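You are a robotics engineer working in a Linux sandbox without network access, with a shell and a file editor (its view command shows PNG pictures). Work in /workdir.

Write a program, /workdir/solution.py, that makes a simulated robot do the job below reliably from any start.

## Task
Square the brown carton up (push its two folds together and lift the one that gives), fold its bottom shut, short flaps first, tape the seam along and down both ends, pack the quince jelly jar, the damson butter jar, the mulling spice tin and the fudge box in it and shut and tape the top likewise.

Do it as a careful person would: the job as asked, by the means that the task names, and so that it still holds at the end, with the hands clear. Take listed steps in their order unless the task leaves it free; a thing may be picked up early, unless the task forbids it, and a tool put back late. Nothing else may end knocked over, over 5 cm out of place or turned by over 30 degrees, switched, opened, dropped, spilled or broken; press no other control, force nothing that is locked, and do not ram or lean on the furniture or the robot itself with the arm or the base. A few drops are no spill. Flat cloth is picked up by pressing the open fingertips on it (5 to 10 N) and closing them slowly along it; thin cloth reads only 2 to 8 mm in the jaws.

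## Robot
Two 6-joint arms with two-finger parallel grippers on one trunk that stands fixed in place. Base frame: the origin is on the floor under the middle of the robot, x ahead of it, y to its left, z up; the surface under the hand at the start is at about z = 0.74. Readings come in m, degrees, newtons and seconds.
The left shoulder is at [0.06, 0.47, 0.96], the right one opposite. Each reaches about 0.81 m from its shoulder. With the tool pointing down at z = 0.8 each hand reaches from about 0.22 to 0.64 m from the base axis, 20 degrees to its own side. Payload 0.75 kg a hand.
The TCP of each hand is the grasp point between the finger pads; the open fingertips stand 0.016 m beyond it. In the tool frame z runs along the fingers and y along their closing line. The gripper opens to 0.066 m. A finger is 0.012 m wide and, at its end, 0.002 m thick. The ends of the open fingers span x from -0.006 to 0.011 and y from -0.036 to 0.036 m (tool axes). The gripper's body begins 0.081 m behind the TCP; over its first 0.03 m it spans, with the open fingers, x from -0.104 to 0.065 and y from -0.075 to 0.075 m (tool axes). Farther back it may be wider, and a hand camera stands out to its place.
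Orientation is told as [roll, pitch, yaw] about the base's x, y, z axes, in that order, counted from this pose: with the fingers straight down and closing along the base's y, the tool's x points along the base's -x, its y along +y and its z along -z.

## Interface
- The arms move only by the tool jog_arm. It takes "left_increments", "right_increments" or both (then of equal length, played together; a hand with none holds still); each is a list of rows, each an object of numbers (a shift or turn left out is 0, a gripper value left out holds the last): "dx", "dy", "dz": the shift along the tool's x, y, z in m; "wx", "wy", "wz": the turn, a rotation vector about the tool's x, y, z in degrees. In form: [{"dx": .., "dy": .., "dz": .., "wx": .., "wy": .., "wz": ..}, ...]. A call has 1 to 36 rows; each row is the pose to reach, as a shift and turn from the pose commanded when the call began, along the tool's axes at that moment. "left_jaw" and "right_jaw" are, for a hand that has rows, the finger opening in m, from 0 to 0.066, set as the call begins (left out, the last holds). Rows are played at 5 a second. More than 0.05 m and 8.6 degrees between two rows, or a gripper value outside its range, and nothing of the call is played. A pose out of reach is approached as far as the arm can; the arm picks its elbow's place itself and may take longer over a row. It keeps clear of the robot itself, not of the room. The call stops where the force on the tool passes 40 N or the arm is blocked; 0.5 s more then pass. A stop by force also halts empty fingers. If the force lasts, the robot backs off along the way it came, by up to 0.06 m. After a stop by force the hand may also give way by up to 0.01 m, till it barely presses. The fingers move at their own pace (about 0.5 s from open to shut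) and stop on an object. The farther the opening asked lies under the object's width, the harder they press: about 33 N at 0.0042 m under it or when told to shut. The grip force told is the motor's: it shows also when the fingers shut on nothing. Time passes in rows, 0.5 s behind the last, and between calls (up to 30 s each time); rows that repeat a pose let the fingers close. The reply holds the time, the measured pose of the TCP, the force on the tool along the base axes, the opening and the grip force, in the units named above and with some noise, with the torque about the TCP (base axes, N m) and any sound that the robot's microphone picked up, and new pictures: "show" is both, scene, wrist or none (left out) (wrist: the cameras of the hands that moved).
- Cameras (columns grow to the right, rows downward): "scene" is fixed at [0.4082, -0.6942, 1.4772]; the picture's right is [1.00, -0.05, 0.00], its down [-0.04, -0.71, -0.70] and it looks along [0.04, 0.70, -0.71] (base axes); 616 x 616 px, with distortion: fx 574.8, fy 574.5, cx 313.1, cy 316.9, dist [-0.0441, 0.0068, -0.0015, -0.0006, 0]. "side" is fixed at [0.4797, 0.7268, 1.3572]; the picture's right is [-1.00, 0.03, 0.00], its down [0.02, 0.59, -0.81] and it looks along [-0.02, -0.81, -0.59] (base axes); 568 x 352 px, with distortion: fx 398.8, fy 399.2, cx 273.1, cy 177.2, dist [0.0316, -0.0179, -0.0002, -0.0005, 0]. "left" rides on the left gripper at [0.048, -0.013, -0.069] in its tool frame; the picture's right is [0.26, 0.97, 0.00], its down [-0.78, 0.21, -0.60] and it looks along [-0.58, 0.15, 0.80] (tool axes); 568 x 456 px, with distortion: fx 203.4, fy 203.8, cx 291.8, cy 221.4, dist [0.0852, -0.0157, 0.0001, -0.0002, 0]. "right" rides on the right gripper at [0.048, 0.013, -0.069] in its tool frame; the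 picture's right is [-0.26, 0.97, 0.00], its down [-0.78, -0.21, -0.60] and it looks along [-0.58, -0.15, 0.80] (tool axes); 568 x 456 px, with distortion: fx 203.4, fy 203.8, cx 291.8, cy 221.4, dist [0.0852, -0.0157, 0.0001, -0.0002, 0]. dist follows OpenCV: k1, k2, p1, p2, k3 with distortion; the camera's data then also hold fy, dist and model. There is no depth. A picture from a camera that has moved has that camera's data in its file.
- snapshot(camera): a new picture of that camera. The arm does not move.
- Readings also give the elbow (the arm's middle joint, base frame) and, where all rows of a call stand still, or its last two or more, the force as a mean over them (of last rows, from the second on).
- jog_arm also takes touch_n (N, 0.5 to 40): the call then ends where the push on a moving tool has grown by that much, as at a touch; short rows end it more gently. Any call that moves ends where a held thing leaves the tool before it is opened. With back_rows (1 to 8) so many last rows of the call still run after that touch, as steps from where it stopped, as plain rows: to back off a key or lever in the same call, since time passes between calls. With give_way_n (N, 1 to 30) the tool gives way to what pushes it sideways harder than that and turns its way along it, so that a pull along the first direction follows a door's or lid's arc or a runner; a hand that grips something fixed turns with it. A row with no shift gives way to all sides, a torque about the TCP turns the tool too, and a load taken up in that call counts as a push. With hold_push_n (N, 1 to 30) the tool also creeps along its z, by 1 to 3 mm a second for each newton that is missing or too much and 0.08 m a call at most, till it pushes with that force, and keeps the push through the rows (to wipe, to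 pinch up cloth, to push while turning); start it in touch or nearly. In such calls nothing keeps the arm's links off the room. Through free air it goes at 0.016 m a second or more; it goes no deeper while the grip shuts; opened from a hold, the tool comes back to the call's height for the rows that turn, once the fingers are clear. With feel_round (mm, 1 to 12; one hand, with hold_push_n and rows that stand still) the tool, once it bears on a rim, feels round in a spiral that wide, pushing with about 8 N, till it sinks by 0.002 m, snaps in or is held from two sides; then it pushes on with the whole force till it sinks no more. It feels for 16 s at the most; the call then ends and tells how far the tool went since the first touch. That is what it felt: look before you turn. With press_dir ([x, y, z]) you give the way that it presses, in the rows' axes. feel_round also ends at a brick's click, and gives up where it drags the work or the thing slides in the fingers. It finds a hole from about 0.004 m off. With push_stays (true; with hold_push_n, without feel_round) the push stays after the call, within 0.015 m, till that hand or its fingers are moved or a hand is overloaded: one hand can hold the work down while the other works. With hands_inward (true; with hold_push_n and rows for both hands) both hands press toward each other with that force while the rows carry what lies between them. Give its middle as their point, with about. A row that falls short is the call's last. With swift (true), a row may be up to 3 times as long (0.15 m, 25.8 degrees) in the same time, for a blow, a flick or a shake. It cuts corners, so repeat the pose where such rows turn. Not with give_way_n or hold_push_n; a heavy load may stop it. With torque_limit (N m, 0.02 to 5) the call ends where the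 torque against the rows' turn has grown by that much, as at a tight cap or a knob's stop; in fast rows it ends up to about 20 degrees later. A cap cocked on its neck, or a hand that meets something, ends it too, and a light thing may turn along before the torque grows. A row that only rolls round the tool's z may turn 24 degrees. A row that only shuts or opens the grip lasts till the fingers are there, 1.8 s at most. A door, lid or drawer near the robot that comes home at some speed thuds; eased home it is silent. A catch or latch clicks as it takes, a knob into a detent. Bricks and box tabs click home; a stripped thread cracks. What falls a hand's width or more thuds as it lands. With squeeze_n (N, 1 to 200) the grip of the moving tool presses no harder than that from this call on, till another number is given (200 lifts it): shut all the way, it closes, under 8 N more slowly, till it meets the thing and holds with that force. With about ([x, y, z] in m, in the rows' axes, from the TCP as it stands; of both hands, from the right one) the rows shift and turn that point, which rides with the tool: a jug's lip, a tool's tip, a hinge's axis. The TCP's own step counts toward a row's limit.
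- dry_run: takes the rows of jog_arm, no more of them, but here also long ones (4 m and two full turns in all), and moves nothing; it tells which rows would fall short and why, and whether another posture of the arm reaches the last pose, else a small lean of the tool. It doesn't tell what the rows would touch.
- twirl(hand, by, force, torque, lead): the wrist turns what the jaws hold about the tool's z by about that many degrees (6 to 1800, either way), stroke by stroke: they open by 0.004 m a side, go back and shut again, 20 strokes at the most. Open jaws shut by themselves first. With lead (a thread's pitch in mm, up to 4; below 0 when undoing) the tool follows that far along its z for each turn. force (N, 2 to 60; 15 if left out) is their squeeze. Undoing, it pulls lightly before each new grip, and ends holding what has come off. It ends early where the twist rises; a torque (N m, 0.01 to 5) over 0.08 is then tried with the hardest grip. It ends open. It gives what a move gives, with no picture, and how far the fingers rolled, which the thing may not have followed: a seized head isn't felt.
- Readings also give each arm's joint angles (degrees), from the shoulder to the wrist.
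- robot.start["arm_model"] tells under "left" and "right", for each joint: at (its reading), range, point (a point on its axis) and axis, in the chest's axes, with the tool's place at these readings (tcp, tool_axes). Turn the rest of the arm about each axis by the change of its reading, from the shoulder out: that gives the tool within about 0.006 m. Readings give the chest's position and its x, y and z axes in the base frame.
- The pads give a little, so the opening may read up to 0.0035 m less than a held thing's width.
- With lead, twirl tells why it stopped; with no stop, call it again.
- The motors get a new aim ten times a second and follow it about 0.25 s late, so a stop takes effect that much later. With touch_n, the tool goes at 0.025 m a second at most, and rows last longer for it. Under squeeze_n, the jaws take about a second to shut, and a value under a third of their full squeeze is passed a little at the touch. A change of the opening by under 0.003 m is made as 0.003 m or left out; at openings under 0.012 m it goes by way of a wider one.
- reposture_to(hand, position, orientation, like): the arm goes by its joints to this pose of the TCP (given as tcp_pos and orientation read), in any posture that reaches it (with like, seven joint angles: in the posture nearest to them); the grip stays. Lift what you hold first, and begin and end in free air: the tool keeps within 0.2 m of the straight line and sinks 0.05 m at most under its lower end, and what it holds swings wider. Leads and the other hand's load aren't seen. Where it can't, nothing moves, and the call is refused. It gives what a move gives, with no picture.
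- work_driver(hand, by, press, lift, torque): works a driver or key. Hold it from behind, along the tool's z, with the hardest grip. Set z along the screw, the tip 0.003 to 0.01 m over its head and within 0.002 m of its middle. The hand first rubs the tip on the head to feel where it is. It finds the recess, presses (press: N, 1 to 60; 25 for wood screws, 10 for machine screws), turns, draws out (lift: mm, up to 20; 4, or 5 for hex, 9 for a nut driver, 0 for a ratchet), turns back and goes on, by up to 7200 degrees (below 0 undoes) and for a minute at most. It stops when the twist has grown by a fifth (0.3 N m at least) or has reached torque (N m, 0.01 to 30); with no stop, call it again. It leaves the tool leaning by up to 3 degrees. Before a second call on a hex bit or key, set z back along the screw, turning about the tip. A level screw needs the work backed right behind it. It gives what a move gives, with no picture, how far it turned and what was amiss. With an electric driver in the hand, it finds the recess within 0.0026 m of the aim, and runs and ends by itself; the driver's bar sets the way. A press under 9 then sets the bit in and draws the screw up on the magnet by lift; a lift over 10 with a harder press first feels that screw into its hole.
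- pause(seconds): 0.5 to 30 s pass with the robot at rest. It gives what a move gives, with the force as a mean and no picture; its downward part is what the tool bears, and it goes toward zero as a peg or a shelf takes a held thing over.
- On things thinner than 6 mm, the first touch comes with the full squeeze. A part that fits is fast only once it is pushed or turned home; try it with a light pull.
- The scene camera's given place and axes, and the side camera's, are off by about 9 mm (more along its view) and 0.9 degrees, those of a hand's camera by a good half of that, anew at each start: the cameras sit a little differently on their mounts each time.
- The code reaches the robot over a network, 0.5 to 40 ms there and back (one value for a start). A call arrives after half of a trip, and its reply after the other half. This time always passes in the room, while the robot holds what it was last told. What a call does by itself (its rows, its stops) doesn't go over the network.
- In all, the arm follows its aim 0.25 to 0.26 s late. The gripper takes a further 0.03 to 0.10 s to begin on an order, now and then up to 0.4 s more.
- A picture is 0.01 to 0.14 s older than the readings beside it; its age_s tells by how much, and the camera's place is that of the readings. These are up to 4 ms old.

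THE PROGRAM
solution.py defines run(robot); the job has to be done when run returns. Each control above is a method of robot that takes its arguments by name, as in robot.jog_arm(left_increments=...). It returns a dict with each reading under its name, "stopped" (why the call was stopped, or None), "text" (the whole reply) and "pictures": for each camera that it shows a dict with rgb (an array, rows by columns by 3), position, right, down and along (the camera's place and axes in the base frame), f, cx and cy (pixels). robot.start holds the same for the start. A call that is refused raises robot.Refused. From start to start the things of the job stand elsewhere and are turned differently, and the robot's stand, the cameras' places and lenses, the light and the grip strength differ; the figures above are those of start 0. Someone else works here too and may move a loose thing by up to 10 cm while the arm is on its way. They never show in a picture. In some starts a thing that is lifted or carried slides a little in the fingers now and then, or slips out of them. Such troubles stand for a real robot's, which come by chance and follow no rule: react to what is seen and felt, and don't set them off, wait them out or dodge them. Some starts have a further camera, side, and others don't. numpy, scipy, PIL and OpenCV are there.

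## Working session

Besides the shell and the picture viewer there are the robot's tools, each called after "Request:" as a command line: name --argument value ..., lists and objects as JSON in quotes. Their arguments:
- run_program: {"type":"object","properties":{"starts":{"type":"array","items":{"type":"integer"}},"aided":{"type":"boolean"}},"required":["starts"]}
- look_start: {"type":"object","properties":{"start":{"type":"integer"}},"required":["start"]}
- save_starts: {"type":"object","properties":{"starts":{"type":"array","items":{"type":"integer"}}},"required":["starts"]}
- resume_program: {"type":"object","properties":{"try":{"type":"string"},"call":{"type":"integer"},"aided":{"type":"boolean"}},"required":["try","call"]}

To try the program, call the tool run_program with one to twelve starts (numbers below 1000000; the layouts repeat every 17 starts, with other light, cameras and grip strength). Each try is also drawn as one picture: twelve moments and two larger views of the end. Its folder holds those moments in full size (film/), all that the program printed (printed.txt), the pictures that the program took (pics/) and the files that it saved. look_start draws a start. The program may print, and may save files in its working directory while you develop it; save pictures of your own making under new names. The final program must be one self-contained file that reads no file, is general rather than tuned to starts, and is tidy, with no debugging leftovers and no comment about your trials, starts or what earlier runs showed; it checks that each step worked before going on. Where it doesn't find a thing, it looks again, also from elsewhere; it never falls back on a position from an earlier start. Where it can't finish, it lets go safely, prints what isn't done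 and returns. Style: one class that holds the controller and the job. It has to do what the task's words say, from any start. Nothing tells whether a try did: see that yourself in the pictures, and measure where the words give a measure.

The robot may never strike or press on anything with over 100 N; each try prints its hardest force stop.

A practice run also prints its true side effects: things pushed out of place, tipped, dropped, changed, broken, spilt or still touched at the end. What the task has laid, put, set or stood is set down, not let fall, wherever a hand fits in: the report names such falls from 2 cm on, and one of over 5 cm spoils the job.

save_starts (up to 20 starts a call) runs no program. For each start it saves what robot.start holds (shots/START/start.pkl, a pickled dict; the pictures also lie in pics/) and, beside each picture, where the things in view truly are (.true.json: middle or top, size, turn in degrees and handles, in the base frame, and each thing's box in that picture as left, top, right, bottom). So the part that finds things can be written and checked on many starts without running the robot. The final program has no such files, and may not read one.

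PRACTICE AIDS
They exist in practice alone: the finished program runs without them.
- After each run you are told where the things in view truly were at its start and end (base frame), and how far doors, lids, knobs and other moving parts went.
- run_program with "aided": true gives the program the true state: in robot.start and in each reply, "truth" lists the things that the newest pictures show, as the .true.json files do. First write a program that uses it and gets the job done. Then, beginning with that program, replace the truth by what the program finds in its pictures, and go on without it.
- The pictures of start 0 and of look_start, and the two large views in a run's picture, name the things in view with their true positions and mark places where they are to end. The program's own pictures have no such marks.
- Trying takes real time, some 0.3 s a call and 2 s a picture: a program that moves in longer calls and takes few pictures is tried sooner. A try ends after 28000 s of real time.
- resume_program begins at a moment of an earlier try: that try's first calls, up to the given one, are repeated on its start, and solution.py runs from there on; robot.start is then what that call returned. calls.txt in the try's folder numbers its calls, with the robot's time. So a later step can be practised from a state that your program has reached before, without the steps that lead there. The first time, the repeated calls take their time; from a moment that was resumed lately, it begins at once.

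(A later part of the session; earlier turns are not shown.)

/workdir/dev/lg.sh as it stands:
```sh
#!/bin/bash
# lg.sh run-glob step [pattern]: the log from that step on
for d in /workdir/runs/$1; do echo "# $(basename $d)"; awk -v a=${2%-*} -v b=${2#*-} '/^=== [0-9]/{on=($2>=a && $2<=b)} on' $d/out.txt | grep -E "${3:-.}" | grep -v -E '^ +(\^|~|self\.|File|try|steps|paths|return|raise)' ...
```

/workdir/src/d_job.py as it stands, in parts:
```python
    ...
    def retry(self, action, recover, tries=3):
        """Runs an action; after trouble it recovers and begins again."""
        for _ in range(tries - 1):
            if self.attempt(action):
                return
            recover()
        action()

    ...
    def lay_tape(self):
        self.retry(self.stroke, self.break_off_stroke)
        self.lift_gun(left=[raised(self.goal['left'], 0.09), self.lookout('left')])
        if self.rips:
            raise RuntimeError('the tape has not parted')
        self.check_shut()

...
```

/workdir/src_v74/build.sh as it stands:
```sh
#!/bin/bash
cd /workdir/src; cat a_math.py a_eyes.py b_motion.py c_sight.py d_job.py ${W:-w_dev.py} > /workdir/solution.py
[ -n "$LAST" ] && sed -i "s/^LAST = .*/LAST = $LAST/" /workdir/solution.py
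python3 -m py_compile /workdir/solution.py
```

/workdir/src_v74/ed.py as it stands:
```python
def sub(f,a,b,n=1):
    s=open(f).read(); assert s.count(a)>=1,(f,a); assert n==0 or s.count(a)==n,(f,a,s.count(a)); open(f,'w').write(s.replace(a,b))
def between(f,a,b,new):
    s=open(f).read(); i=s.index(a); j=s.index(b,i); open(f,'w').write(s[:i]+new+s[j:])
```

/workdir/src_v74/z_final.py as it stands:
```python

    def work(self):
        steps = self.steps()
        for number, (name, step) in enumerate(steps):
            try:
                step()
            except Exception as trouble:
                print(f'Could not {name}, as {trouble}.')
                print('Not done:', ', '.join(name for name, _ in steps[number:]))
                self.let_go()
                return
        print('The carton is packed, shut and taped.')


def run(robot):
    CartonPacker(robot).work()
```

```bash
cd /workdir/src; cat b_motion.py; cat c_sight.py
```

```text
class CartonPacker:
    """The controller of both arms, the eyes and the job."""

    def __init__(self, robot):
        self.robot = robot
        self.reading = robot.start
        self.init_sight()
        self.joints = {hand: self.read_joints(hand) for hand in HANDS}
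        self.goal = {hand: self.pose(hand) for hand in HANDS}
        self.sent = dict(self.goal)
        self.sense = {hand: np.zeros(6) for hand in HANDS}
        self.held = {hand: None for hand in HANDS}
        self.taken_at, self.grasp = dict(self.goal), None
        self.slackened = set()
        self.gun_lifted = False
        self.rips, self.most_rips, self.aside = 0, 0, 0.0

    # ---------------------------------------------------------------- moving

    def call(self, control, **arguments):
        """Calls the robot, and counts the rips with which tape has come off the roll since it last parted."""
        try:
            reply = getattr(self.robot, control)(**arguments)
        except self.robot.Refused as refusal:
            raise RuntimeError(f'the robot refused a move ({refusal})') from refusal
        self.reading = {**self.reading, 'stopped': None, **reply}
        for line in reply.get('text', '').splitlines():
            for sound in re.findall(r'\b(rip|snap)\b', line) if line.startswith('heard') else ():
                self.rips = self.rips + 1 if sound == 'rip' else 0
                self.most_rips = max(self.most_rips, self.rips)
        return reply

    def read_pose(self, hand):
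        axes = Rotation.from_euler('xyz', self.reading[hand + '_orientation'], degrees=True).as_matrix() @ TOOL_DOWN
        return np.array(self.reading[hand + '_tcp_pos']) + TCP_TO_TIP * axes[:, 2], axes

    def read_joints(self, hand):
        return np.delete(np.array(self.reading[hand + '_joint angles'], float), 2)

    def true_joints(self, hand):
        return self.read_joints(hand) + self.state[JOINTS[hand]]

    def pose(self, hand):
        """The pose as read, put right by what the cameras have told of the joints' errors."""
        return corrected(hand, self.read_joints(hand), self.state[JOINTS[hand]], self.read_pose(hand))

    def lag(self, hand):
        """How far the fingertips are held off their goal."""
        return self.pose(hand)[0] - self.goal[hand][0]

    def width(self, hand):
        return self.reading[hand + '_grip_width']

    def reach(self, hand, pose, near):
        joints = inverse(hand, pose, near)
        if joints is None:
            raise RuntimeError(f'a place is out of the {hand} arm\'s reach')
        return joints

    def straight_path(self, hand, poses, step):
        path, (point, axes) = [], self.goal[hand]
        for end_point, end_axes in poses:
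            turn = to_rotvec(axes.T @ end_axes)
            count = max(1, int(np.ceil(max(np.linalg.norm(end_point - point) / step, np.linalg.norm(turn) / 6.2))))
            path += [(point + (end_point - point) * part, axes @ from_rotvec(turn * part))
                     for part in np.arange(1, count + 1) / count]
            point, axes = end_point, end_axes
        return path

    def swinging_path(self, hand, poses, step):
        """Straight lines for the fingertips on which the tool turns evenly by the joints, for long ways."""
        path, point, joints, parts = [], self.goal[hand][0], self.joints[hand], np.linspace(0, 1, 31)
        for pose in poses:
            change, shift = self.reach(hand, pose, None) - joints, pose[0] - point
            samples = [forward(hand, joints + change * part)[1] for part in parts]
            least = max(np.linalg.norm(shift) / 30 / step, np.abs(change).max() / 30 / 12)
            rows = np.cumsum([0] + [max(least, np.linalg.norm(to_rotvec(a.T @ b)) / 6.5)
                                    for a, b in zip(samples, samples[1:])])
            count = max(1, int(np.ceil(rows[-1])))
            path += [(point + shift * part, forward(hand, joints + change * part)[1])
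                     for part in np.interp(np.arange(1, count + 1) / count * rows[-1], rows, parts)]
            point, joints = pose[0], joints + change
        return path

    def commands(self, hand, path):
        """For each pose of a path: the pose to send, the joint angles and their sense of turning."""
        joints, sense, result = self.joints[hand], self.sense[hand], []
        for pose in path:
            following = self.reach(hand, pose, joints)
            sense = np.clip(sense + (following - joints) / 0.25, -1, 1)
            joints = following
            errors = self.state[JOINTS[hand]] + friction_lag(hand, joints, sense, self.gun_lifted and hand == 'right')
            result.append((forward(hand, np.clip(joints - errors, *(JOINT_RANGE + vec(0.5, -0.5)).T)), joints, sense))
        return result

    def row(self, hand, pose):
        point, axes = self.sent[hand]
        shift = axes.T @ (pose[0] - point - TCP_TO_TIP * (pose[1][:, 2] - axes[:, 2]))
        return dict(zip(('dx', 'dy', 'dz', 'wx', 'wy', 'wz'), map(float, [*shift, *to_rotvec(axes.T @ pose[1])])))

    def plan(self, targets, step, hold, swing):
        """Paths of equal length for the hands and their commands, in rows that are short enough."""
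        draw = self.swinging_path if swing else self.straight_path
        paths = {hand: draw(hand, poses if isinstance(poses, list) else [poses], step)
                 for hand, poses in targets.items()}
        count = max(map(len, paths.values())) + hold
        paths = {hand: path + path[-1:] * (count - len(path)) for hand, path in paths.items()}
        planned = {hand: self.commands(hand, path) for hand, path in paths.items()}
        for hand, commands in planned.items():
            points = [self.sent[hand][0]] + [command[0][0] for command in commands]
            if np.linalg.norm(np.diff(points, axis=0), axis=1).max() > 0.046 and step > 0.008:
                return self.plan(targets, 0.75 * step, hold, swing)
        return paths, planned, count

    def move(self, step=0.028, hold=0, swing=False, left=None, right=None, **orders):
        """Takes the hands through a pose or a list of poses."""
        targets = {hand: poses for hand, poses in zip(HANDS, (left, right)) if poses is not None}
        paths, planned, count = self.plan(targets, step, hold, swing)
        done = 0
        while done < count:
            rows = {hand + '_increments': [self.row(hand, command[0]) for command in commands[done:done + 36]]
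                    for hand, commands in planned.items()}
            stop = self.call('jog_arm', **rows, **orders).get('stopped')
            if stop:
                self.after_stop(stop, [hand for hand in HANDS if hand not in paths])
                done = min(done + int(stop.split('row ')[1].split()[0]), count - 1)
                return self.move(step, **{hand: path[done:] for hand, path in paths.items()})
            done = min(done + 36, count)
            for hand, path in paths.items():
                self.sent[hand], self.joints[hand], self.sense[hand] = planned[hand][done - 1]
                self.goal[hand] = path[done - 1]
                if np.abs(self.true_joints(hand) - self.joints[hand]).max() > 45:
                    self.joints[hand] = self.true_joints(hand)
        for hand in self.slackened.intersection(paths) if swing else ():
            self.repose(hand, self.goal[hand])

    def after_stop(self, stop, idle):
        """A stop slackens both arms: an idle one presses again. What an idle hand loses is missed later."""
        goals, self.slackened = dict(self.goal), set(HANDS)
        for hand in HANDS:
            self.sent[hand], self.goal[hand] = self.read_pose(hand), self.pose(hand)
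            self.joints[hand] = self.true_joints(hand)
        culprit = 'left' if 'left hand' in stop else 'right'
        for hand in idle:
            if hand != culprit:
                self.move(**{hand: goals[hand]})
        if 'held thing left' not in stop:
            raise RuntimeError(f'the {culprit} arm was blocked')
        name, self.held[culprit] = self.held[culprit], None
        self.gun_lifted = self.gun_lifted and name != 'tape gun'
        if name and culprit not in idle:
            raise RuntimeError(f'the {name} slipped out of the fingers')

    def repose(self, hand, pose):
        """Goes to a pose from any posture, which also tells exactly what the arm is commanded."""
        self.joints[hand] = self.reach(hand, pose, None)
        point, axes = self.sent[hand] = self.commands(hand, [pose])[0][0]
        self.goal[hand] = pose
        self.slackened.discard(hand)
        self.call('reposture_to', hand=hand, position=(point - TCP_TO_TIP * axes[:, 2]).tolist(),
                  orientation=Rotation.from_matrix(axes @ TOOL_DOWN).as_euler('xyz', degrees=True).tolist(),
                  like=np.insert(self.joints[hand], 2, 0).tolist())

    def grip(self, hand, opening, hold=2, **options):
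        self.move(hold=hold, **{hand: self.goal[hand], hand + '_jaw': opening}, **options)

    def take(self, hand, name, least, most, **options):
        """Shuts the jaws and checks that something of the right width is in them."""
        self.grip(hand, 0.0, **options)
        if not least < self.width(hand) < most:
            raise RuntimeError(f'the {name} is not in the jaws')
        self.held[hand], self.taken_at[hand] = name, self.goal[hand]

    def release(self, hand, opening, **options):
        self.held[hand] = None
        self.grip(hand, opening, **options)

    def feel(self, steps, tries):
        """Steps each hand by its given shift until it no longer follows."""
        ways = {hand: shift / np.linalg.norm(shift) for hand, shift in steps.items()}
        history = {hand: [] for hand in steps}
        for _ in range(tries):
            for hand, way in list(ways.items()):
                history[hand].append((-self.lag(hand) @ way, -way @ self.reading[hand + '_wrist_force']))
                lag, force = history[hand][-1] - np.min(history[hand][-4:], axis=0)
                if lag > 0.006 or (lag > 0.0025 and force > 9 and history[hand][-1][1] > 14):
                    del ways[hand]
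            if not ways:
                return True
            self.move(**{hand: (self.goal[hand][0] + steps[hand], self.goal[hand][1]) for hand in ways})
        return False

    # ---------------------------------------------------------------- seeing

    def init_sight(self):
        self.cameras = [name for name in CAMERAS if name in self.robot.start['pictures']]
        self.gains = {name: exposure_gain(self.robot.start['pictures'][name]) for name in self.cameras}
        self.state, self.doubt = np.zeros(STATE_SIZE), first_doubt()
        self.rng = np.random.default_rng(0)
        self.centre, self.turn, self.skew, self.rim, self.flaps = None, 0.0, 3.3 - 90, None, np.zeros(4)
        self.flap_doubt = np.ones(4)
        self.goods, self.gun, self.gun_seat = {}, None, GUN_SEAT

    def view_of(self, name, picture):
        view = {**prepare(picture, self.gains[name], name not in HANDS), 'name': name}
        if name in HANDS:
            view.update(joints=self.read_joints(name), tool=self.read_pose(name))
        return view

    def shoot(self, *names):
        return [self.view_of(name, self.call('snapshot', camera=name)['pictures'][name])
                for name in names if name in self.cameras]

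    def camera(self, view, state=None):
        """Where a view's camera truly is."""
        name, state = view['name'], self.state if state is None else state
        error, (place, axes) = state[MOUNT[name]] + state[WOBBLE[name]], view['camera']
        camera = place + axes @ error[:3], axes @ from_rotvec(error[3:])
        return corrected(name, view['joints'], state[JOINTS[name]], camera) if name in HANDS else camera

    def believe(self, state, doubt):
        """Takes over a new estimate; the hands' goals stay where the hands are."""
        for hand in HANDS:
            change = state[JOINTS[hand]] - self.state[JOINTS[hand]]
            self.goal[hand] = corrected(hand, self.joints[hand], change, self.goal[hand])
            self.joints[hand] = self.joints[hand] + change
        self.state, self.doubt = state, doubt

    def calibrate_mount(self, views):
        """Finds how a hand's camera sits from the tips of its open fingers, which stay dark in all its views."""
        view, bright = views[0], np.max([view['rgb'].max(axis=2) for view in views], axis=0)
        part, (point, axes) = MOUNT[view['name']], view['tool']
        tips = point + (np.array([[0.0096, 0.0332, -0.001], [0.0096, 0.047, -0.031], [-0.004, 0.0322, -0.001]])
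                        * np.array([[[1, 1, 1]], [[1, -1, 1]]])) @ axes.T

        def pixels(error):
            place, axes = view['camera']
            return project(view, (place + axes @ error[:3], axes @ from_rotvec(error[3:])), tips)[0]

        corners, contrasts = zip(*[find_corner(bright, finger) for finger in pixels(np.zeros(6))])
        error, prior = np.zeros(6), self.doubt[part, part]
        for _ in range(3):
            miss = (corners - pixels(error)[:, 0]).ravel()
            gain = np.array([(pixels(error + nudge) - pixels(error))[:, 0].ravel() / 1e-4
                             for nudge in 1e-4 * np.eye(6)]).T
            weight = prior @ gain.T @ np.linalg.inv(gain @ prior @ gain.T + 0.8 ** 2 * np.eye(4))
            error = weight @ (miss + gain @ error)
        if min(contrasts) > 50 and np.abs(miss).max() < 2.2:
            self.state[part], self.doubt[part, part] = error, prior - weight @ gain @ prior

    def plates(self, state):
        """The carton's walls and flaps in the base frame."""
        shear, axes = state[SHEAR], rot_z(state[TURN]) @ rot_x(state[TIP_A]) @ rot_y(state[TIP_B])
        if self.rim is None:
            middle = vec(HALF_WIDE * sin(shear), HALF_WIDE * cos(shear), WALL / 2)
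            plates = carton_plates(shear, np.zeros(4), np.zeros(4)) + middle
            return vec(state[X], state[Y], TABLE + 0.002 + state[LIFT]) + plates[..., [2, 0, 1]] @ axes.T
        plates = carton_plates(shear, state[FLAPS], np.full(4, 90.0 if self.rim == RIM_UPRIGHT else 0.0))
        if self.rim == RIM_UPRIGHT:
            plates[2::3, :, 2] += 0.04  # a false floor, as the goods hide the inside that high
        return vec(state[X], state[Y], self.rim + state[LIFT]) + plates @ axes.T

    def telling_pieces(self, state):
        """Which edge pieces show in pictures: not the floor's, and not those of a shut seam."""
        telling = np.ones((4, 3, len(OUTLINE)), bool)
        telling[:, 2] = self.rim != RIM_UPRIGHT
        telling[state[FLAPS] > 80, 1, 10:17] = False
        return telling.ravel()

    def measure(self, views, state, root, wide):
        """The carton's visible edge pieces: their shifts per standard deviation, edge odds, noise and views."""
        plates, nudges = self.plates(state), np.sqrt(np.sum(root ** 2, axis=1)) * 0.01 + 1e-9
        middles = edge_pieces(plates)[:, :2].mean(axis=1)
< truncated lines 276-279 >
... in views:
            camera, name = self.camera(view, state), view['name']
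            pieces = edge_pieces(plates, camera[0])
            pixels, depth, seen = pieces_in_view(view, camera, pieces, plates, 50 if wide else 0)
            seen &= self.telling_pieces(state)
            if seen.sum() < 4:
                continue
            here, shifts = project(view, camera, middles[seen])[0], np.zeros((STATE_SIZE, seen.sum(), 2))
            for k, points in moved.items():
                shifts[k] = (project(view, camera, points[seen])[0] - here) / nudges[k]
            for k in [*np.r_[MOUNT[name]], *(np.r_[JOINTS[name]] if name in HANDS else ())]:
                nudged = self.camera(view, state + nudges * (np.arange(STATE_SIZE) == k))
                shifts[k] = (project(view, nudged, middles[seen])[0] - here) / nudges[k]
            shifts[WOBBLE[name]] = shifts[MOUNT[name]]
            found.append((view, pixels[seen], np.einsum('kmc,kz->mcz', shifts, root), depth[seen]))
        if not found:
            return None
        spread = max(np.median(np.linalg.norm(shifts, axis=(1, 2))) for _, _, shifts, _ in found)
        parts = []
        for view, pixels, shifts, depth in found:
            across, odds = edge_odds(view, pixels, int(np.clip(2.5 * spread, 24, 90)) if wide else 24)
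            noise = 1.6 * np.hypot(1.2, 0.0015 * view['focal'][0] / depth)
            parts.append((np.einsum('mc,mcz->mz', across, shifts), odds, noise,
                          np.full(len(depth), CAMERAS.index(view['name']))))
        return [np.concatenate(column) for column in zip(*parts)]

    def scan_flaps(self, views, state):
        """The angle at which each upper flap's outline fits best."""
        angles, plates, spread, found = np.arange(-75, 121, 3.0), self.plates(state), self.flap_doubt, []
        trials = np.array([self.plates(np.r_[state[:7], np.full(4, angle), state[11:]])[1::3] for angle in angles])
        for side in range(4):
            near = np.abs(angles - self.flaps[side]) < 4 * spread[side] + 3
            scores = -((angles[near] - self.flaps[side]) / spread[side]) ** 2
            for view in views:
                camera = self.camera(view, state)
                pieces = edge_pieces(trials[near, side], camera[0])
                pixels, _, seen = pieces_in_view(view, camera, pieces, np.delete(plates, 1 + 3 * side, axis=0), 0)
                piece = np.arange(len(seen)) % len(OUTLINE)
                seen &= piece >= 7
                if seen.any():
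                    odds = gaussian_filter1d(edge_odds(view, pixels[seen], 14)[1], 2.2, axis=1)[:, 14]
                    taped = (np.repeat(angles[near], len(OUTLINE)) > 80) & (piece >= 10) & (piece < 17)
                    odds = np.where(taped[seen], np.maximum(odds, 1.3), odds)
                    scores += 0.7 * np.bincount(np.flatnonzero(seen) // len(OUTLINE), np.log(odds), len(scores))
            found.append(angles[near][np.argmax(scores)])
        return np.array(found)

    def fit_carton(self, views, state, doubt):
        """Fits the carton's edges in the views: the new state and covariance, and how well each camera agrees."""
        values, ways = np.linalg.eigh(doubt)
        root = (ways * np.sqrt(np.maximum(values, 0)))[:, values > 1e-12]
        z = np.zeros(root.shape[1])
        for stage, width in enumerate((1, 0.35, 0, 0)):
            if stage == 2 and self.flap_doubt.max() > 4:
                now = state + root @ z
                state = np.r_[state[:7], state[FLAPS] + self.scan_flaps(views, now) - now[FLAPS], state[11:]]
            measured = self.measure(views, state + root @ z, root, width == 1)
            if measured is None:
                return state, doubt, np.zeros(len(CAMERAS))
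            gain, odds, noise, cameras = measured
            step = width * best_shift(width * gain, odds, self.rng) if width else 0 * z
            for blur in (2.5, 2.0, 1.6):
                targets, sure = nearest_edges(odds, gain @ step, blur)
                weighted = gain.T * sure / noise ** 2
                information = np.eye(len(z)) + weighted @ gain
                step = np.linalg.solve(information, weighted @ targets - z)
            z = z + step
        agreement = np.log(pick(gaussian_filter1d(odds, 1.6, axis=1), gain @ step))
        doubt = root @ np.linalg.solve(information, root.T)
        return state + root @ z, doubt, np.bincount(cameras, agreement, len(CAMERAS))

    def expectation(self, spread, still=False):
        """The state and covariance before a look; spread is that of the carton's place, turn and shear."""
        state, doubt = self.state.copy(), self.doubt.copy()
        state[:11] = *self.centre, self.turn, self.skew, 0, 0, 0, *self.flaps
        fresh = np.zeros(STATE_SIZE)
        fresh[:11] = spread[0], spread[0], spread[1], spread[2], 0.0012, 0.5, 0.5, *np.minimum(self.flap_doubt, 14)
        for name in CAMERAS:
            state[WOBBLE[name]] = 0
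            fresh[WOBBLE[name]] = np.repeat((0.001, 0.3) if name in HANDS else (0.0006, 0.04), 3)
        kept = (fresh == 0) | (still & (np.arange(STATE_SIZE) < 4))
        return state, doubt * np.outer(kept, kept) + np.diag(fresh ** 2)

    def fit_one_by_one(self, views, state, doubt):
        """Fits the fixed cameras' views first and then each hand's, leaving out those that do not agree."""
        total, fixed = np.zeros(len(CAMERAS)), [view for view in views if view['name'] not in HANDS]
        for group in [fixed] + [[view] for view in views if view['name'] in HANDS]:
            *fitted, agreement = self.fit_carton(group, state, doubt)
            total += agreement
            if agreement.sum() > 18:
                state, doubt = fitted
        return state, doubt, total

    def expect(self, side, angle, doubt):
        self.flaps[side], self.flap_doubt[side] = angle, doubt

    def see_carton(self, shift=0.012, turn=5, shear=2.5, views=None, still=False, search=False):
        """Finds the carton near where it is expected, and learns the cameras' and the arms' errors from it."""
        def attempt(fit, widen, centre):
            state, doubt = self.expectation(widen * vec(shift, turn, shear), still and widen == 1)
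            return *fit(views, np.r_[centre, state[2:]], doubt), fit

        views, fits, methods = views or self.shoot(*CAMERAS), [], (self.fit_carton, self.fit_one_by_one)
        trials = [(fit, widen, self.centre) for widen in (1, 2.5) for fit in methods]
        trials += [(methods[1], 2.5, self.centre + 0.07 * vec(cos(angle), sin(angle)))
                   for angle in range(30, 360, 60) if search]
        enough = 70 if self.rim or not search else 75 * len(views) if self.arms_known(views) else np.inf
        for trial in trials:
            fits.append(attempt(*trial))
            state, doubt, agreement, fit = max(fits, key=lambda fitted: fitted[2].sum())
            if agreement.sum() > enough and agreement.min() > -8 and (len(fits) > 1 or self.arms_known(views)):
                break
        if np.linalg.norm(state[:2] - self.centre) > 2.5 * shift or enough == np.inf:
            centred = attempt(fit, 2.5, state[:2])
            if centred[2].sum() > 0.9 * agreement.sum():
                state, doubt, agreement, _ = centred
        if agreement.sum() < 35:
            return False
        self.believe(state, doubt)
        self.centre, self.turn, self.skew, self.flaps = state[:2].copy(), state[TURN], state[SHEAR], state[FLAPS].copy()
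        return True

    def arms_known(self, views):
        return all(np.trace(self.doubt[JOINTS[view['name']], JOINTS[view['name']]]) < 3 for view in views)

    def look_twice(self, see, name):
        """Where a thing is not seen, the hands that are clear of the work step up and back, and look again."""
        if see():
            return
        clear = {hand: goal for hand, goal in self.goal.items() if goal[0][2] > (self.rim or TABLE) + 0.05}
        if clear:
            self.move(**{hand: (point + vec(-0.02, 0, 0.04), axes) for hand, (point, axes) in clear.items()})
        found = see()
        if clear:
            self.move(**clear)
        if not found:
            raise RuntimeError(f'the {name} is not to be seen')

    def find_carton(self, **spread):
        self.look_twice(lambda: self.see_carton(search=True, **spread), 'carton')

    def locate(self, views, name, near, reach, yaws, cell):
        """The few places within reach of `near` where a thing's top fits the views best, as (score, place, yaw)."""
        size = int(max(np.linalg.norm(outline, axis=1).max() for _, outline, _ in SHAPES[name]) / cell + 0.008 / cell)
        half, fields = round(reach / cell), []
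        for height, _, colour in SHAPES[name]:
            total, weight = 0, 0.05
            for view in views:
                rgb, known = plan_view(view, self.camera(view), vec(*near, height), (half + size) * cell, cell)
                known = known[..., None] * (1 if view['name'] in HANDS else 0.3)
                edges = edge_field(np.log(cv2.GaussianBlur(rgb, (0, 0), 0.8) + 14), 0.04 * cell / 0.001)
                total, weight = total + np.dstack([tints(rgb, view['wood'])[colour], edges]) * known, weight + known
            fields.append(np.float32(total / weight))
        scores = np.mean([[cv2.matchTemplate(field, template(outline @ rot_z(yaw)[:2, :2].T, size, cell), cv2.TM_CCORR)
                           for yaw in yaws] for field, (_, outline, _) in zip(fields, SHAPES[name])], axis=0)
        places, found = near + cell * np.mgrid[-half:half + 1, -half:half + 1].T, []
        for _ in range(5):
            best = np.unravel_index(np.argmax(scores), scores.shape)
            found.append((scores[best], places[best[1:]], yaws[best[0]]))
            scores[:, np.linalg.norm(places - places[best[1:]], axis=2) < 0.03] = 0
        return found

    def refine(self, views, name, place, yaw):
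        """The best fit close to a place, in the hands' views alone."""
        yaws = yaw + np.arange(-7.5, 8, 1.5) if name in YAWS else [0.0]
        return self.locate([view for view in views if view['name'] in HANDS], name, place, 0.012, yaws, 0.001)[0]

    def match_goods(self, views, names, near, reach):
        """Finds the goods together, as each takes a place of its own."""
        def worth(choice):
            gaps = pdist(np.array([place for _, place, _ in choice]))
            stayed = [name in self.goods and np.linalg.norm(place - self.goods[name][0]) < 0.015
                      for name, (_, place, _) in zip(names, choice)]
            odd_gaps = 9 * np.sum(gaps < 0.045) + 0.15 * np.sum(gaps > 0.17)
            return sum(score for score, _, _ in choice) + 0.25 * sum(stayed) - odd_gaps

        options = [self.locate(views, name, near, reach, YAWS.get(name, [0.0]), 0.002) for name in names]
        return dict(zip(names, max(product(*options), key=worth)))

    def see_goods(self, views):
        views = views + self.shoot('left', 'scene', 'side')
        found = self.match_goods(views, list(GOODS), self.flat(0.03, 0.39, 0)[:2], 0.24)
        self.goods = {name: (place, yaw) for name, (score, place, yaw) in found.items() if score > 0.5}
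        return len(self.goods) == len(GOODS)

    def middle_of_goods(self):
        return np.mean([place for place, _ in self.goods.values()], axis=0)

    def update_goods(self, views, least):
        """Matches what is left to pack, and takes over the places that score well enough."""
        found = self.match_goods(views, list(self.goods), self.middle_of_goods(), 0.18)
        self.goods.update({name: (place, yaw) for name, (score, place, yaw) in found.items() if score > least})
        return found

    def see_good(self, name):
        """Finds the thing that the left hand is over."""
        views = self.shoot('left', 'scene', 'side')
        score, place, yaw = self.refine(views, name, *self.update_goods(views, 0.9)[name][1:])
        if score > 0.8:
            self.goods[name] = place, yaw
        return score > 0.8

    def keep_in_sight(self, name):
        """Checks that the thing is still under the left hand, and finds it more exactly."""
        score, place, yaw = self.refine(self.shoot('left'), name, *self.goods[name])
        if score < 0.6 or np.linalg.norm(place - self.goods[name][0]) > 0.01:
            raise RuntimeError(f'the {name} is no longer under the hand')
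        self.goods[name] = place, yaw

    def see_packed(self, name, a, b):
        """Whether the left hand sees the thing's top at its place in the carton."""
        found = self.locate(self.shoot('left'), name, self.at(a, b, 0)[:2], 0.026, YAWS.get(name, [0.0]), 0.002)
        return found[0][0] > 0.7

    def see_gun(self, near, reach):
        views = self.shoot('right', 'scene')
        _, place, yaw = self.locate(views, 'tape gun', near, reach, YAWS['tape gun'], 0.003)[0]
        score, place, yaw = self.refine(views, 'tape gun', place, yaw)
        if score > 0.7:
            self.gun = vec(*place, GUN_MIDDLE_HEIGHT), yaw
        return score > 0.7

    def see_gun_in_hand(self):
        """Finds how the gun sits in the jaws, from its red parts and its roll's rims in the hand's own picture."""
        view, spread = self.shoot('right')[0], vec(0.004, 0.001, 0.002, 1.2, 2.5, 2.5)
        rgb, camera, (point, axes) = view['rgb'][:230], self.camera(view), self.pose('right')
        red = tints(rgb, view['wood'])['red'] * above(0.28, warmth(rgb)[0], 0.12) - 0.5 * above(rgb.max(axis=2), 25, 20)
        edges = edge_field(np.log(cv2.GaussianBlur(rgb, (0, 0), 1.2) + 14), 0.03) * view['maps'][:230, :, 4:]
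        edges = cv2.GaussianBlur(np.float32(edges), (0, 0), 2)

        def cost(z):
            middle, gun = gun_in_hand(GUN_SEAT + z * spread)
            *parts, rims = (project(view, camera, point + (middle + part @ gun.T) @ axes.T)[0] for part in GUN_PARTS)
            mask = np.zeros(red.shape, np.uint8)
            for pixels in parts:
                cv2.fillConvexPoly(mask, cv2.convexHull(np.int32(16 * pixels)), 1, cv2.LINE_8, 4)
            found = cv2.remap(edges, np.float32(rims[:, 1:] + rims[:, :-1]) / 2, None, cv2.INTER_LINEAR) @ (1, -1j)
            across = 1j * unit(np.diff(rims, axis=1)) @ (1, 1j)
            return np.sum(np.log(1 + z ** 2)) - np.sum(red[mask > 0]) / 60 - np.sum(found * across ** 2).real

        def search(start, size):
            simplex = start + np.r_[np.zeros((1, 6)), size * np.eye(6)]
            return minimize(cost, start, method='Nelder-Mead',
                            options={'initial_simplex': simplex, 'maxfev': 600, 'xatol': 0.02, 'fatol': 0.05})

        starts = ((vec(0, 0, 1, 0, 5, 1), 1.5), (np.zeros(6), -3), ((self.gun_seat - GUN_SEAT) / spread, 1))
        best = min((search(*start) for start in starts), key=lambda result: result.fun)
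        if best.fun > -40:
            raise RuntimeError('the tape gun is not seen in the jaws')
        self.gun_seat = GUN_SEAT + best.x * spread
```

```bash
cd /workdir/runs; for r in 077_start* 079_start*; do W=260 ../dev/lg.sh $r 5-16 2>/dev/null | awk -v r=$r '/stroke:/{printf("\n%s ",r)} /tape_far_wall:149[37]|tape_seam:150[1-9]|tape_seam:149/ || (/seat#/ && prev ~ /tape_seam|stroke/){ if (match($0,/roller\[[-0-9 ]+\]\/\[[-0-9 ]+\]/)) printf("%s ", substr($0,RSTART+6,RLENGTH-6)) } {prev=$0}'; done
```

```text
077_start401 [138 -4 46]/[8 8 -4] [65 -8 16]/[-7 13 -3] [65 -8 16]/[1 8 -2] [-133 -14 10]/[23 27 -2] [-141 -14 6]/[22 26 -1] 
077_start401 [138 -10 44]/[6 9 -3] [51 -9 12]/[6 16 -3] [51 -9 12]/[5 10 -2] [-122 -21 -5]/[9 29 -3] 
077_start410 [144 0 46]/[3 3 -3] [61 6 17]/[-2 -1 -1] [61 6 17]/[-5 -3 -1] [-95 16 17]/[-5 -3 0] [-103 16 17]/[-4 -2 0] [-123 10 7]/[-4 -2 1] 
077_start412 [144 -1 46]/[0 1 -2] [60 0 15]/[-3 6 0] [60 0 15]/[-4 -4 0] [-101 13 15]/[-3 8 0] [-116 9 10]/[-1 11 1] [-126 3 5]/[-1 11 1] 
077_start412 [141 -15 43]/[0 8 1] [60 10 12]/[-2 1 3] [60 10 12]/[-1 1 1] [-84 0 12]/[-16 9 -1] [-84 1 12]/[-22 9 -3] [-93 1 12]/[-22 9 -3] [-102 1 12]/[-21 9 -3] [-150 6 -9]/[6 -2 5] 
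077_start415 [143 -2 41]/[-2 3 0] [61 0 16]/[-2 5 1] [61 0 16]/[-6 1 1] [-94 3 16]/[-7 11 0] [-100 4 16]/[-8 10 0] [-120 -3 7]/[-7 11 1] 
077_start415 [141 -3 41]/[0 2 -1] [57 6 12]/[0 5 2] [57 6 12]/[2 5 0] [-95 -2 12]/[-6 12 -2] [-96 -2 12]/[-13 11 -3] [-130 0 -2]/[4 4 0] 
077_start420 [144 1 41]/[0 1 1] [75 -4 14]/[-15 10 1] [75 -4 14]/[-5 2 2] [-97 6 14]/[-2 14 1] [-100 5 14]/[-5 16 1] [-131 -2 -4]/[6 17 1] 
077_start420 [142 0 40]/[0 0 2] [64 4 11]/[-4 5 4] [64 4 11]/[0 2 2] [-101 0 11]/[-2 15 1] [-105 1 11]/[-3 14 0] [-127 -8 -5]/[-1 15 0] 
077_start421 [144 3 41]/[1 -1 1] [79 -1 14]/[-21 6 0] [79 -1 14]/[-7 -3 2] [-101 10 14]/[-3 11 0] [-107 10 14]/[-2 12 0] [-130 2 4]/[4 11 1] 
077_start421 [144 -1 41]/[-1 -2 2] [65 3 11]/[-6 5 3] [65 3 11]/[0 -1 2] [-122 3 3]/[7 12 -1] 
077_start422 [138 -3 43]/[4 1 0] [53 -6 14]/[4 13 0] [53 -6 14]/[4 4 0] [-108 14 14]/[5 5 -1] [-123 9 10]/[5 7 -1] [-132 9 5]/[6 5 -1] 
077_start422 [129 -1 44]/[13 -2 -2] [45 0 12]/[10 9 0] [45 0 12]/[7 6 0] [-118 -6 9]/[10 18 -1] [-132 -14 -5]/[13 19 -1] 
077_start423 [143 -4 44]/[-1 2 -2] [61 5 15]/[-1 1 0] [61 5 15]/[-3 -2 -1] [-97 17 16]/[-5 -3 -1] [-105 17 16]/[-3 -2 -1] [-120 10 9]/[-5 -2 -1] 
077_start423 [134 -7 44]/[4 4 -1] [55 6 12]/[3 3 0] [55 6 12]/[-3 -4 1] [-85 3 12]/[-16 15 -3] [-90 4 12]/[-18 14 -4] [-96 4 12]/[-18 14 -4] [-103 3 12]/[-19 14 -5] [-147 5 -6]/[4 7 1] 
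077_start424 [142 -2 42]/[1 1 0] [64 -3 15]/[-6 9 -1] [64 -3 15]/[0 -2 0] [-121 2 5]/[6 14 0] 
077_start424 [139 -2 42]/[7 2 -1] [55 2 13]/[3 6 1] [55 2 13]/[0 1 1] [-121 0 3]/[6 14 0] 
077_start425 [127 0 46]/[8 1 -4] [48 4 16]/[8 2 -1] [48 4 16]/[0 -6 -1] [-103 3 15]/[0 15 -3] [-116 2 11]/[-1 14 -3] [-124 2 7]/[-1 13 -2] 
077_start425 [139 -3 44]/[7 0 -2] [50 10 12]/[8 -2 1] [48 10 12]/[4 -5 0] [-102 4 11]/[-1 11 -1] [-105 5 11]/[-5 10 -2] [-129 -4 -4]/[1 11 -2] 
077_start426 [138 -8 38]/[4 7 -1] [60 0 15]/[-2 7 1] [60 0 15]/[-2 4 0] [-101 -3 14]/[2 15 0] [-119 -8 8]/[2 16 0] 
077_start426 [136 -6 41]/[8 8 -1] [51 -6 11]/[8 16 0] [49 -6 12]/[4 6 0] [-98 1 12]/[-2 19 -1] [-101 2 12]/[-5 18 -2] [-105 1 12]/[-10 19 -2] [-137 -1 -4]/[2 13 -1] 
077_start427 [144 -4 45]/[-2 3 -2] [64 2 16]/[-5 2 1] [64 2 16]/[-7 0 0] [-95 8 16]/[-5 5 0] [-103 7 16]/[-5 5 1] [-121 5 7]/[-6 3 1] 
077_start427 [143 3 44]/[-3 -2 0] [65 4 12]/[-7 4 2] [65 4 12]/[-4 1 1] [-97 6 11]/[-4 9 1] [-119 2 2]/[-1 9 2] 
079_start430 [133 -2 44]/[10 1 -1] [116 -2 7]/[-10 4 -3] [50 -2 16]/[8 8 0] [50 -2 16]/[8 2 -1] [-99 -1 16]/[8 15 0] 
079_start430 [137 -6 39]/[10 6 -1] [115 0 5]/[-11 8 -2] [49 -1 13]/[10 10 2] [49 -1 13]/[7 6 1] [-96 -4 13]/[6 17 1] 
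079_start431 [145 -2 42]/[0 0 0] [127 -1 2]/[-21 1 -1] [65 -1 15]/[-6 7 2] [65 -1 15]/[-2 0 1] [-94 1 14]/[1 13 0] 
079_start432 [147 5 40]/[-4 0 1] [129 0 -3]/[-21 1 0] [66 -3 15]/[-6 9 1] [66 -3 15]/[-6 0 1] [-81 17 15]/[-8 1 2] 
079_start432 [148 -5 42]/[-6 2 1] [131 9 -2]/[-23 -7 -1] [69 13 16]/[-9 -7 1] [69 13 16]/[-9 0 1] [-81 4 15]/[-9 2 2] 
079_start432 [150 -6 39]/[-5 2 1] [129 6 -3]/[-21 -4 1] [67 15 15]/[-8 -7 2] [67 15 15]/[-8 -2 2] [-83 8 16]/[-7 -2 2] 
079_start432 [145 -3 42]/[-3 2 0] [121 7 6]/[-20 2 -1] [63 7 12]/[-5 2 2] [63 7 12]/[-2 1 1] [-88 2 12]/[-2 9 0] 
079_start433 [141 -3 44]/[5 3 0] [124 -5 0]/[-11 3 -1] [60 -2 15]/[-4 8 0] [60 -2 15]/[5 1 1] [-96 1 15]/[6 13 -1] 
079_start433 [135 -4 41]/[9 3 0] [118 5 5]/[-13 2 -1] [54 1 12]/[3 9 2] [54 1 12]/[5 2 2] [-105 -10 12]/[12 25 -1] 
079_start434 [149 4 43]/[-4 -1 -1] [132 3 -2]/[-26 -1 -3] [65 -1 15]/[-6 7 1] [65 -1 15]/[-5 -3 0] [-84 9 14]/[-6 9 0] 
079_start434 [147 5 33]/[-2 0 1] [127 15 0]/[-25 -8 -1] [66 18 12]/[-4 -8 3] 
079_start434 [149 5 41]/[-2 1 0] [126 14 0]/[-23 -8 -2] [63 18 13]/[-3 -9 1] [63 18 13]/[-4 1 1] [-66 0 12]/[-21 8 -2] 
079_start435 [135 -16 46]/[7 12 -3] [120 -8 9]/[-12 11 -4] [66 -8 16]/[-8 13 -3] [66 -8 16]/[2 9 -2] [-101 -12 15]/[7 27 -2] 
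079_start435 [136 -11 43]/[5 6 -3] [119 -3 8]/[-8 9 -3] [50 -5 12]/[8 12 -3] [50 -5 12]/[8 11 -3] [-98 -3 11]/[7 15 -2] 
079_start436 [145 -2 41]/[-2 -1 -1] [127 6 5]/[-21 -2 -2] [77 8 15]/[-19 -2 -1] [77 8 15]/[-3 -3 -1] [-96 -3 15]/[3 12 -2] 
079_start436 [128 -12 42]/[9 2 -2] [120 7 10]/[-15 3 -3] [57 1 12]/[0 7 -1] [57 1 12]/[3 -1 -2] [-100 10 12]/[7 9 -4] 
079_start437 [144 1 43]/[-1 1 -2] [128 3 4]/[-23 1 -2] [60 4 15]/[-2 2 0] [60 4 15]/[0 0 -2] [-93 -1 15]/[0 11 -3] 
079_start437 [144 2 40]/[0 -3 1] [126 6 2]/[-22 -2 -2] [62 9 11]/[-2 0 3] [62 10 11]/[-2 -2 1] [-88 8 12]/[-3 2 0] 
079_start438 [140 0 41]/[4 -3 0] [128 5 -9]/[-20 -4 3] [85 -2 15]/[-23 7 3] [85 -2 15]/[-2 -2 0] [-97 6 14]/[6 11 -1] 
079_start438 [134 4 45]/[6 -3 0] [121 13 5]/[-18 -4 -1] [53 8 12]/[6 1 2] [53 8 12]/[5 -1 1] [-98 1 11]/[4 11 0] 
079_start439 [138 -10 42]/[5 8 -1] [117 -2 8]/[-16 6 -3] [57 -6 17]/[2 11 0] [57 -6 17]/[5 7 -2] [-95 -1 17]/[4 13 -2] 
079_start439 [138 -9 43]/[7 6 -1] [116 1 6]/[-14 7 -3] [55 -3 12]/[4 11 1] [55 -3 12]/[5 7 -1] [-99 -5 12]/[9 19 -2] 
079_start440 [146 11 39]/[0 -1 0] [127 -1 -2]/[-22 1 -2] [70 -3 14]/[-11 8 1] [70 -3 14]/[-6 -2 2] [-92 7 14]/[2 13 3] 
079_start440 [142 0 43]/[1 -1 1] [125 6 -3]/[-19 1 1] [58 5 11]/[1 5 3] [56 5 12]/[4 0 1] [-96 2 11]/[4 11 1] 
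079_start441 [141 -1 41]/[1 1 -1] [129 1 2]/[-20 0 -1] [62 4 16]/[-2 2 1] [62 4 16]/[0 -1 -1] [-90 3 16]/[-1 9 -1] 
079_start441 [144 2 43]/[3 -2 -2] [120 8 5]/[-17 1 -2] [62 7 12]/[-4 3 1] [62 7 12]/[0 0 1] [-92 3 12]/[0 11 -1] 
```

```bash
cd /workdir/src; cat > /tmp/e.py <<'EOF'
from ed import *
sub('d_job.py', "self.retry(self.stroke, self.break_off_stroke)", "self.retry(self.stroke, self.break_off_stroke, 4)")
EOF
PYTHONPATH=. python3 /tmp/e.py; W=z_final.py bash build.sh; python3 unused.py; wc /workdir/solution.py; cp /workdir/solution.py /workdir/dev/final_v81.py
```

```text
method __init__
func run
1868 lines; over 130: 0 over 120: 0 120
  1868  11638 100752 /workdir/solution.py
```

Request:
run_program --starts '[500,501,502,503,504,505,506,507,508,509,510,511]'

```text
start 500: the program ran to its end; ended at 642 s after 527 calls; force stops 0; side effects: none; picture: runs/081_start500/film.png
truly, at the start (base frame, m): brown carton middle [0.47, -0.09, 0.742], turned -90.0 degrees; quince jelly jar middle [0.573, 0.348, 0.784], turned -101.0 degrees; brown carton inside top [0.425, -0.09, 0.818], turned -90.0 degrees; damson butter jar middle [0.547, 0.262, 0.784], turned -101.0 degrees; mulling spice tin middle [0.477, 0.377, 0.773], turned -115.0 degrees; fudge box middle [0.452, 0.29, 0.766], turned -104.0 degrees; brown carton left bottom flap middle [0.385, -0.055, 0.748], turned to 0.0 degrees (shut 90.0, open 0.0); brown carton front bottom flap middle [0.381, -0.09, 0.742], turned to 0.0 degrees (shut 90.0, open 0.0); brown carton left wall middle [0.47, -0.055, 0.748], turned to 2.0 degrees (shut 90.0, open 0.0); brown carton back bottom flap middle [0.381, -0.24, 0.751], turned to 0.0 degrees (shut 90.0, open 0.0); brown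 carton left top flap middle [0.555, -0.055, 0.748], turned to 0.0 degrees (shut 90.0, open 0.0); brown carton back wall middle [0.47, -0.24, 0.751], turned to 178.0 degrees (shut 90.0, open 0.0); brown carton front top flap middle [0.559, -0.09, 0.742], turned to 0.0 degrees (shut 90.0, open 0.0); brown carton right bottom flap middle [0.385, -0.275, 0.744], turned to -0.0 degrees (shut 90.0, open 0.0); brown carton right wall middle [0.47, -0.275, 0.744], turned to 2.0 degrees (shut 90.0, open 0.0); brown carton back top flap middle [0.559, -0.24, 0.751], turned to 0.0 degrees (shut 90.0, open 0.0)
truly, at the end (base frame, m): brown carton middle [0.355, -0.185, 0.792], turned 148.0 degrees; brown carton right top flap middle [0.333, -0.079, 0.839], turned to 90.0 degrees (shut 90.0, open 0.0); brown carton front top flap middle [0.376, -0.153, 0.843], turned to 90.3 degrees (shut 90.0, open 0.0); brown carton back top flap middle [0.413, -0.085, 0.843], turned to 90.3 degrees (shut 90.0, open 0.0); brown carton right wall middle [0.3, -0.059, 0.792], turned to 88.4 degrees (shut 90.0, open 0.0); brown carton left top flap middle [0.456, -0.159, 0.839], turned to 90.0 degrees (shut 90.0, open 0.0); brown carton back wall middle [0.434, -0.053, 0.792], turned to 91.6 degrees (shut 90.0, open 0.0); brown carton right bottom flap middle [0.333, -0.079, 0.745], turned to 89.7 degrees (shut 90.0, open 0.0); brown carton left wall middle [0.489, -0.179, 0.792], turned to 88.4 degrees (shut 90.0, open 0.0); red tape gun middle [0.511, -0.438, 0.769], turned -10.0 degrees
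truly, parts that move: brown carton left bottom flap turns from 90 (shut) to 0 (open) degrees: 0 at the start, 0 to 105.6 on the way, 89.7 at the end; brown carton front bottom flap turns from 90 (shut) to 0 (open) degrees: 0 at the start, -3.1 to 90.3 on the way, 89.7 at the end; brown carton left wall turns from 90 (shut) to 0 (open) degrees: 2 at the start, 2 to 135 on the way, 88.4 at the end; brown carton back bottom flap turns from 90 (shut) to 0 (open) degrees: 0 at the start, -1 to 90.3 on the way, 89.9 at the end; brown carton left top flap turns from 90 (shut) to 0 (open) degrees: 0 at the start, -2.1 to 101.2 on the way, 90 at the end; brown carton back wall turns from 90 (shut) to 0 (open) degrees: 178 at the start, 45 to 178 on the way, 91.6 at the end; brown carton front top flap turns from 90 (shut) to 0 (open) degrees: 0 at the start, -113 to 90.3 on the way, 90.3 at the end; brown carton right bottom flap turns from 90 (shut) to 0 (open) degrees: -0 at the start, -0 to 105.5 on the way, 89.7 at the end
Trying again, as the fingers do not get round the fudge box
The carton is packed, shut and taped.

start 501: the program ran to its end; ended at 656 s after 528 calls; force stops 0; side effects: none; picture: runs/081_start501/film.png
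truly, at the start (base frame, m): brown carton middle [0.42, -0.14, 0.742], turned -90.0 degrees; quince jelly jar middle [0.514, 0.244, 0.784], turned -85.0 degrees; brown carton inside top [0.375, -0.14, 0.818], turned -90.0 degrees; damson butter jar middle [0.512, 0.154, 0.784], turned -85.0 degrees; mulling spice tin middle [0.414, 0.245, 0.773], turned -99.0 degrees; fudge box middle [0.412, 0.155, 0.766], turned -88.0 degrees; brown carton left bottom flap middle [0.335, -0.105, 0.748], turned to 0.0 degrees (shut 90.0, open 0.0); brown carton front bottom flap middle [0.331, -0.14, 0.742], turned to 0.0 degrees (shut 90.0, open 0.0); brown carton left wall middle [0.42, -0.105, 0.748], turned to 2.0 degrees (shut 90.0, open 0.0); brown carton left top flap middle [0.505, -0.105, 0.748], turned to 0.0 degrees (shut 90.0, open 0.0); brown carton back bottom flap middle [0.331, -0.29, 0.751], turned to 0.0 degrees (shut 90.0, open 0.0); brown carton front top flap middle [0.509, -0.14, 0.742], turned to 0.0 degrees (shut 90.0, open 0.0); brown carton back wall middle [0.42, -0.29, 0.751], turned to 178.0 degrees (shut 90.0, open 0.0); brown carton back top flap middle [0.509, -0.29, 0.751], turned to 0.0 degrees (shut 90.0, open 0.0); preserves board middle [0.463, 0.2, 0.744], turned -91.0 degrees
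truly, at the end (base frame, m): brown carton middle [0.344, -0.22, 0.792], turned 145.0 degrees; brown carton right top flap middle [0.326, -0.112, 0.839], turned to 90.0 degrees (shut 90.0, open 0.0); brown carton front top flap middle [0.366, -0.189, 0.844], turned to 88.8 degrees (shut 90.0, open 0.0); brown carton back top flap middle [0.405, -0.122, 0.843], turned to 90.3 degrees (shut 90.0, open 0.0); brown carton right wall middle [0.294, -0.092, 0.792], turned to 87.6 degrees (shut 90.0, open 0.0); brown carton left top flap middle [0.445, -0.199, 0.839], turned to 90.0 degrees (shut 90.0, open 0.0); brown carton back wall middle [0.427, -0.091, 0.792], turned to 92.4 degrees (shut 90.0, open 0.0); brown carton right bottom flap middle [0.326, -0.112, 0.745], turned to 89.7 degrees (shut 90.0, open 0.0); brown carton left wall middle [0.477, -0.22, 0.792], turned to 87.6 degrees (shut 90.0, open 0.0); preserves board middle [0.463, 0.2, 0.744], turned -91.0 degrees
truly, parts that move: brown carton left bottom flap turns from 90 (shut) to 0 (open) degrees: 0 at the start, 0 to 91.8 on the way, 89.7 at the end; brown carton front bottom flap turns from 90 (shut) to 0 (open) degrees: 0 at the start, -13.8 to 90.3 on the way, 90 at the end; brown carton left wall turns from 90 (shut) to 0 (open) degrees: 2 at the start, 2 to 126.7 on the way, 87.6 at the end; brown carton left top flap turns from 90 (shut) to 0 (open) degrees: 0 at the start, -1.8 to 98.7 on the way, 90 at the end; brown carton back bottom flap turns from 90 (shut) to 0 (open) degrees: 0 at the start, -10 to 90.3 on the way, 90 at the end; brown carton front top flap turns from 90 (shut) to 0 (open) degrees: 0 at the start, -108.8 to 90.3 on the way, 88.8 at the end; brown carton back wall turns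 from 90 (shut) to 0 (open) degrees: 178 at the start, 53.3 to 178 on the way, 92.4 at the end; brown carton back top flap turns from 90 (shut) to 0 (open) degrees: 0 at the start, -108 to 90.4 on the way, 90.3 at the end
The carton is packed, shut and taped.

start 502: the program ran to its end; ended at 715 s after 574 calls; force stops 0; side effects: none; picture: runs/081_start502/film.png
truly, at the start (base frame, m): brown carton middle [0.37, -0.19, 0.742], turned -90.0 degrees; quince jelly jar middle [0.327, 0.146, 0.784], turned 99.0 degrees; brown carton inside top [0.325, -0.19, 0.818], turned -90.0 degrees; damson butter jar middle [0.322, 0.236, 0.784], turned 99.0 degrees; mulling spice tin middle [0.427, 0.152, 0.773], turned 85.0 degrees; fudge box middle [0.422, 0.242, 0.766], turned 96.0 degrees; preserves board middle [0.375, 0.194, 0.744], turned 93.0 degrees; brown carton left wall middle [0.37, -0.155, 0.748], turned to 2.0 degrees (shut 90.0, open 0.0); brown carton left top flap middle [0.455, -0.155, 0.748], turned to 0.0 degrees (shut 90.0, open 0.0); brown carton left bottom flap middle [0.285, -0.155, 0.748], turned to 0.0 degrees (shut 90.0, open 0.0); brown carton front top flap middle [0.459, -0.19, 0.742], turned to 0.0 degrees (shut 90.0, open 0.0); brown carton front bottom flap middle [0.281, -0.19, 0.742], turned to 0.0 degrees (shut 90.0, open 0.0); brown carton back wall middle [0.37, -0.34, 0.751], turned to 178.0 degrees (shut 90.0, open 0.0); brown carton back top flap middle [0.459, -0.34, 0.751], turned to 0.0 degrees (shut 90.0, open 0.0); brown carton back bottom flap middle [0.281, -0.34, 0.751], turned to 0.0 degrees (shut 90.0, open 0.0); brown carton right wall middle [0.37, -0.375, 0.744], turned to 2.0 degrees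 (shut 90.0, open 0.0)
truly, at the end (base frame, m): brown carton middle [0.347, -0.206, 0.792], turned 146.0 degrees; brown carton right top flap middle [0.329, -0.101, 0.839], turned to 90.0 degrees (shut 90.0, open 0.0); brown carton front top flap middle [0.369, -0.175, 0.844], turned to 89.2 degrees (shut 90.0, open 0.0); brown carton back top flap middle [0.411, -0.11, 0.843], turned to 90.3 degrees (shut 90.0, open 0.0); brown carton right wall middle [0.298, -0.079, 0.792], turned to 89.5 degrees (shut 90.0, open 0.0); brown carton left top flap middle [0.451, -0.184, 0.839], turned to 90.0 degrees (shut 90.0, open 0.0); brown carton back wall middle [0.433, -0.079, 0.792], turned to 90.5 degrees (shut 90.0, open 0.0); brown carton right bottom flap middle [0.329, -0.101, 0.745], turned to 89.7 degrees (shut 90.0, open 0.0); brown carton left wall middle [0.483, -0.205, 0.792], turned to 89.5 degrees (shut 90.0, open 0.0); brown carton front bottom flap middle [0.369, -0.175, 0.742], turned to 90.0 degrees (shut 90.0, open 0.0); preserves board middle [0.375, 0.194, 0.744], turned 93.0 degrees
truly, parts that move: brown carton left wall turns from 90 (shut) to 0 (open) degrees: 2 at the start, 2 to 135 on the way, 89.5 at the end; brown carton left top flap turns from 90 (shut) to 0 (open) degrees: 0 at the start, -2.3 to 105.7 on the way, 90 at the end; brown carton left bottom flap turns from 90 (shut) to 0 (open) degrees: 0 at the start, 0 to 105.7 on the way, 89.7 at the end; brown carton front top flap turns from 90 (shut) to 0 (open) degrees: 0 at the start, -109.1 to 90.3 on the way, 89.2 at the end; brown carton front bottom flap turns from 90 (shut) to 0 (open) degrees: 0 at the start, -4.2 to 90.3 on the way, 90 at the end; brown carton back wall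 turns from 90 (shut) to 0 (open) degrees: 178 at the start, 45 to 178 on the way, 90.5 at the end; brown carton back top flap turns from 90 (shut) to 0 (open) degrees: 0 at the start, -108.5 to 90.3 on the way, 90.3 at the end; brown carton back bottom flap turns from 90 (shut) to 0 (open) degrees: 0 at the start, -0.4 to 90.3 on the way, 90 at the end
Trying again, as the tape did not take on the near wall
The carton is packed, shut and taped.

start 503: the program ran to its end; ended at 675 s after 548 calls; force stops 0; side effects: none; picture: runs/081_start503/film.png
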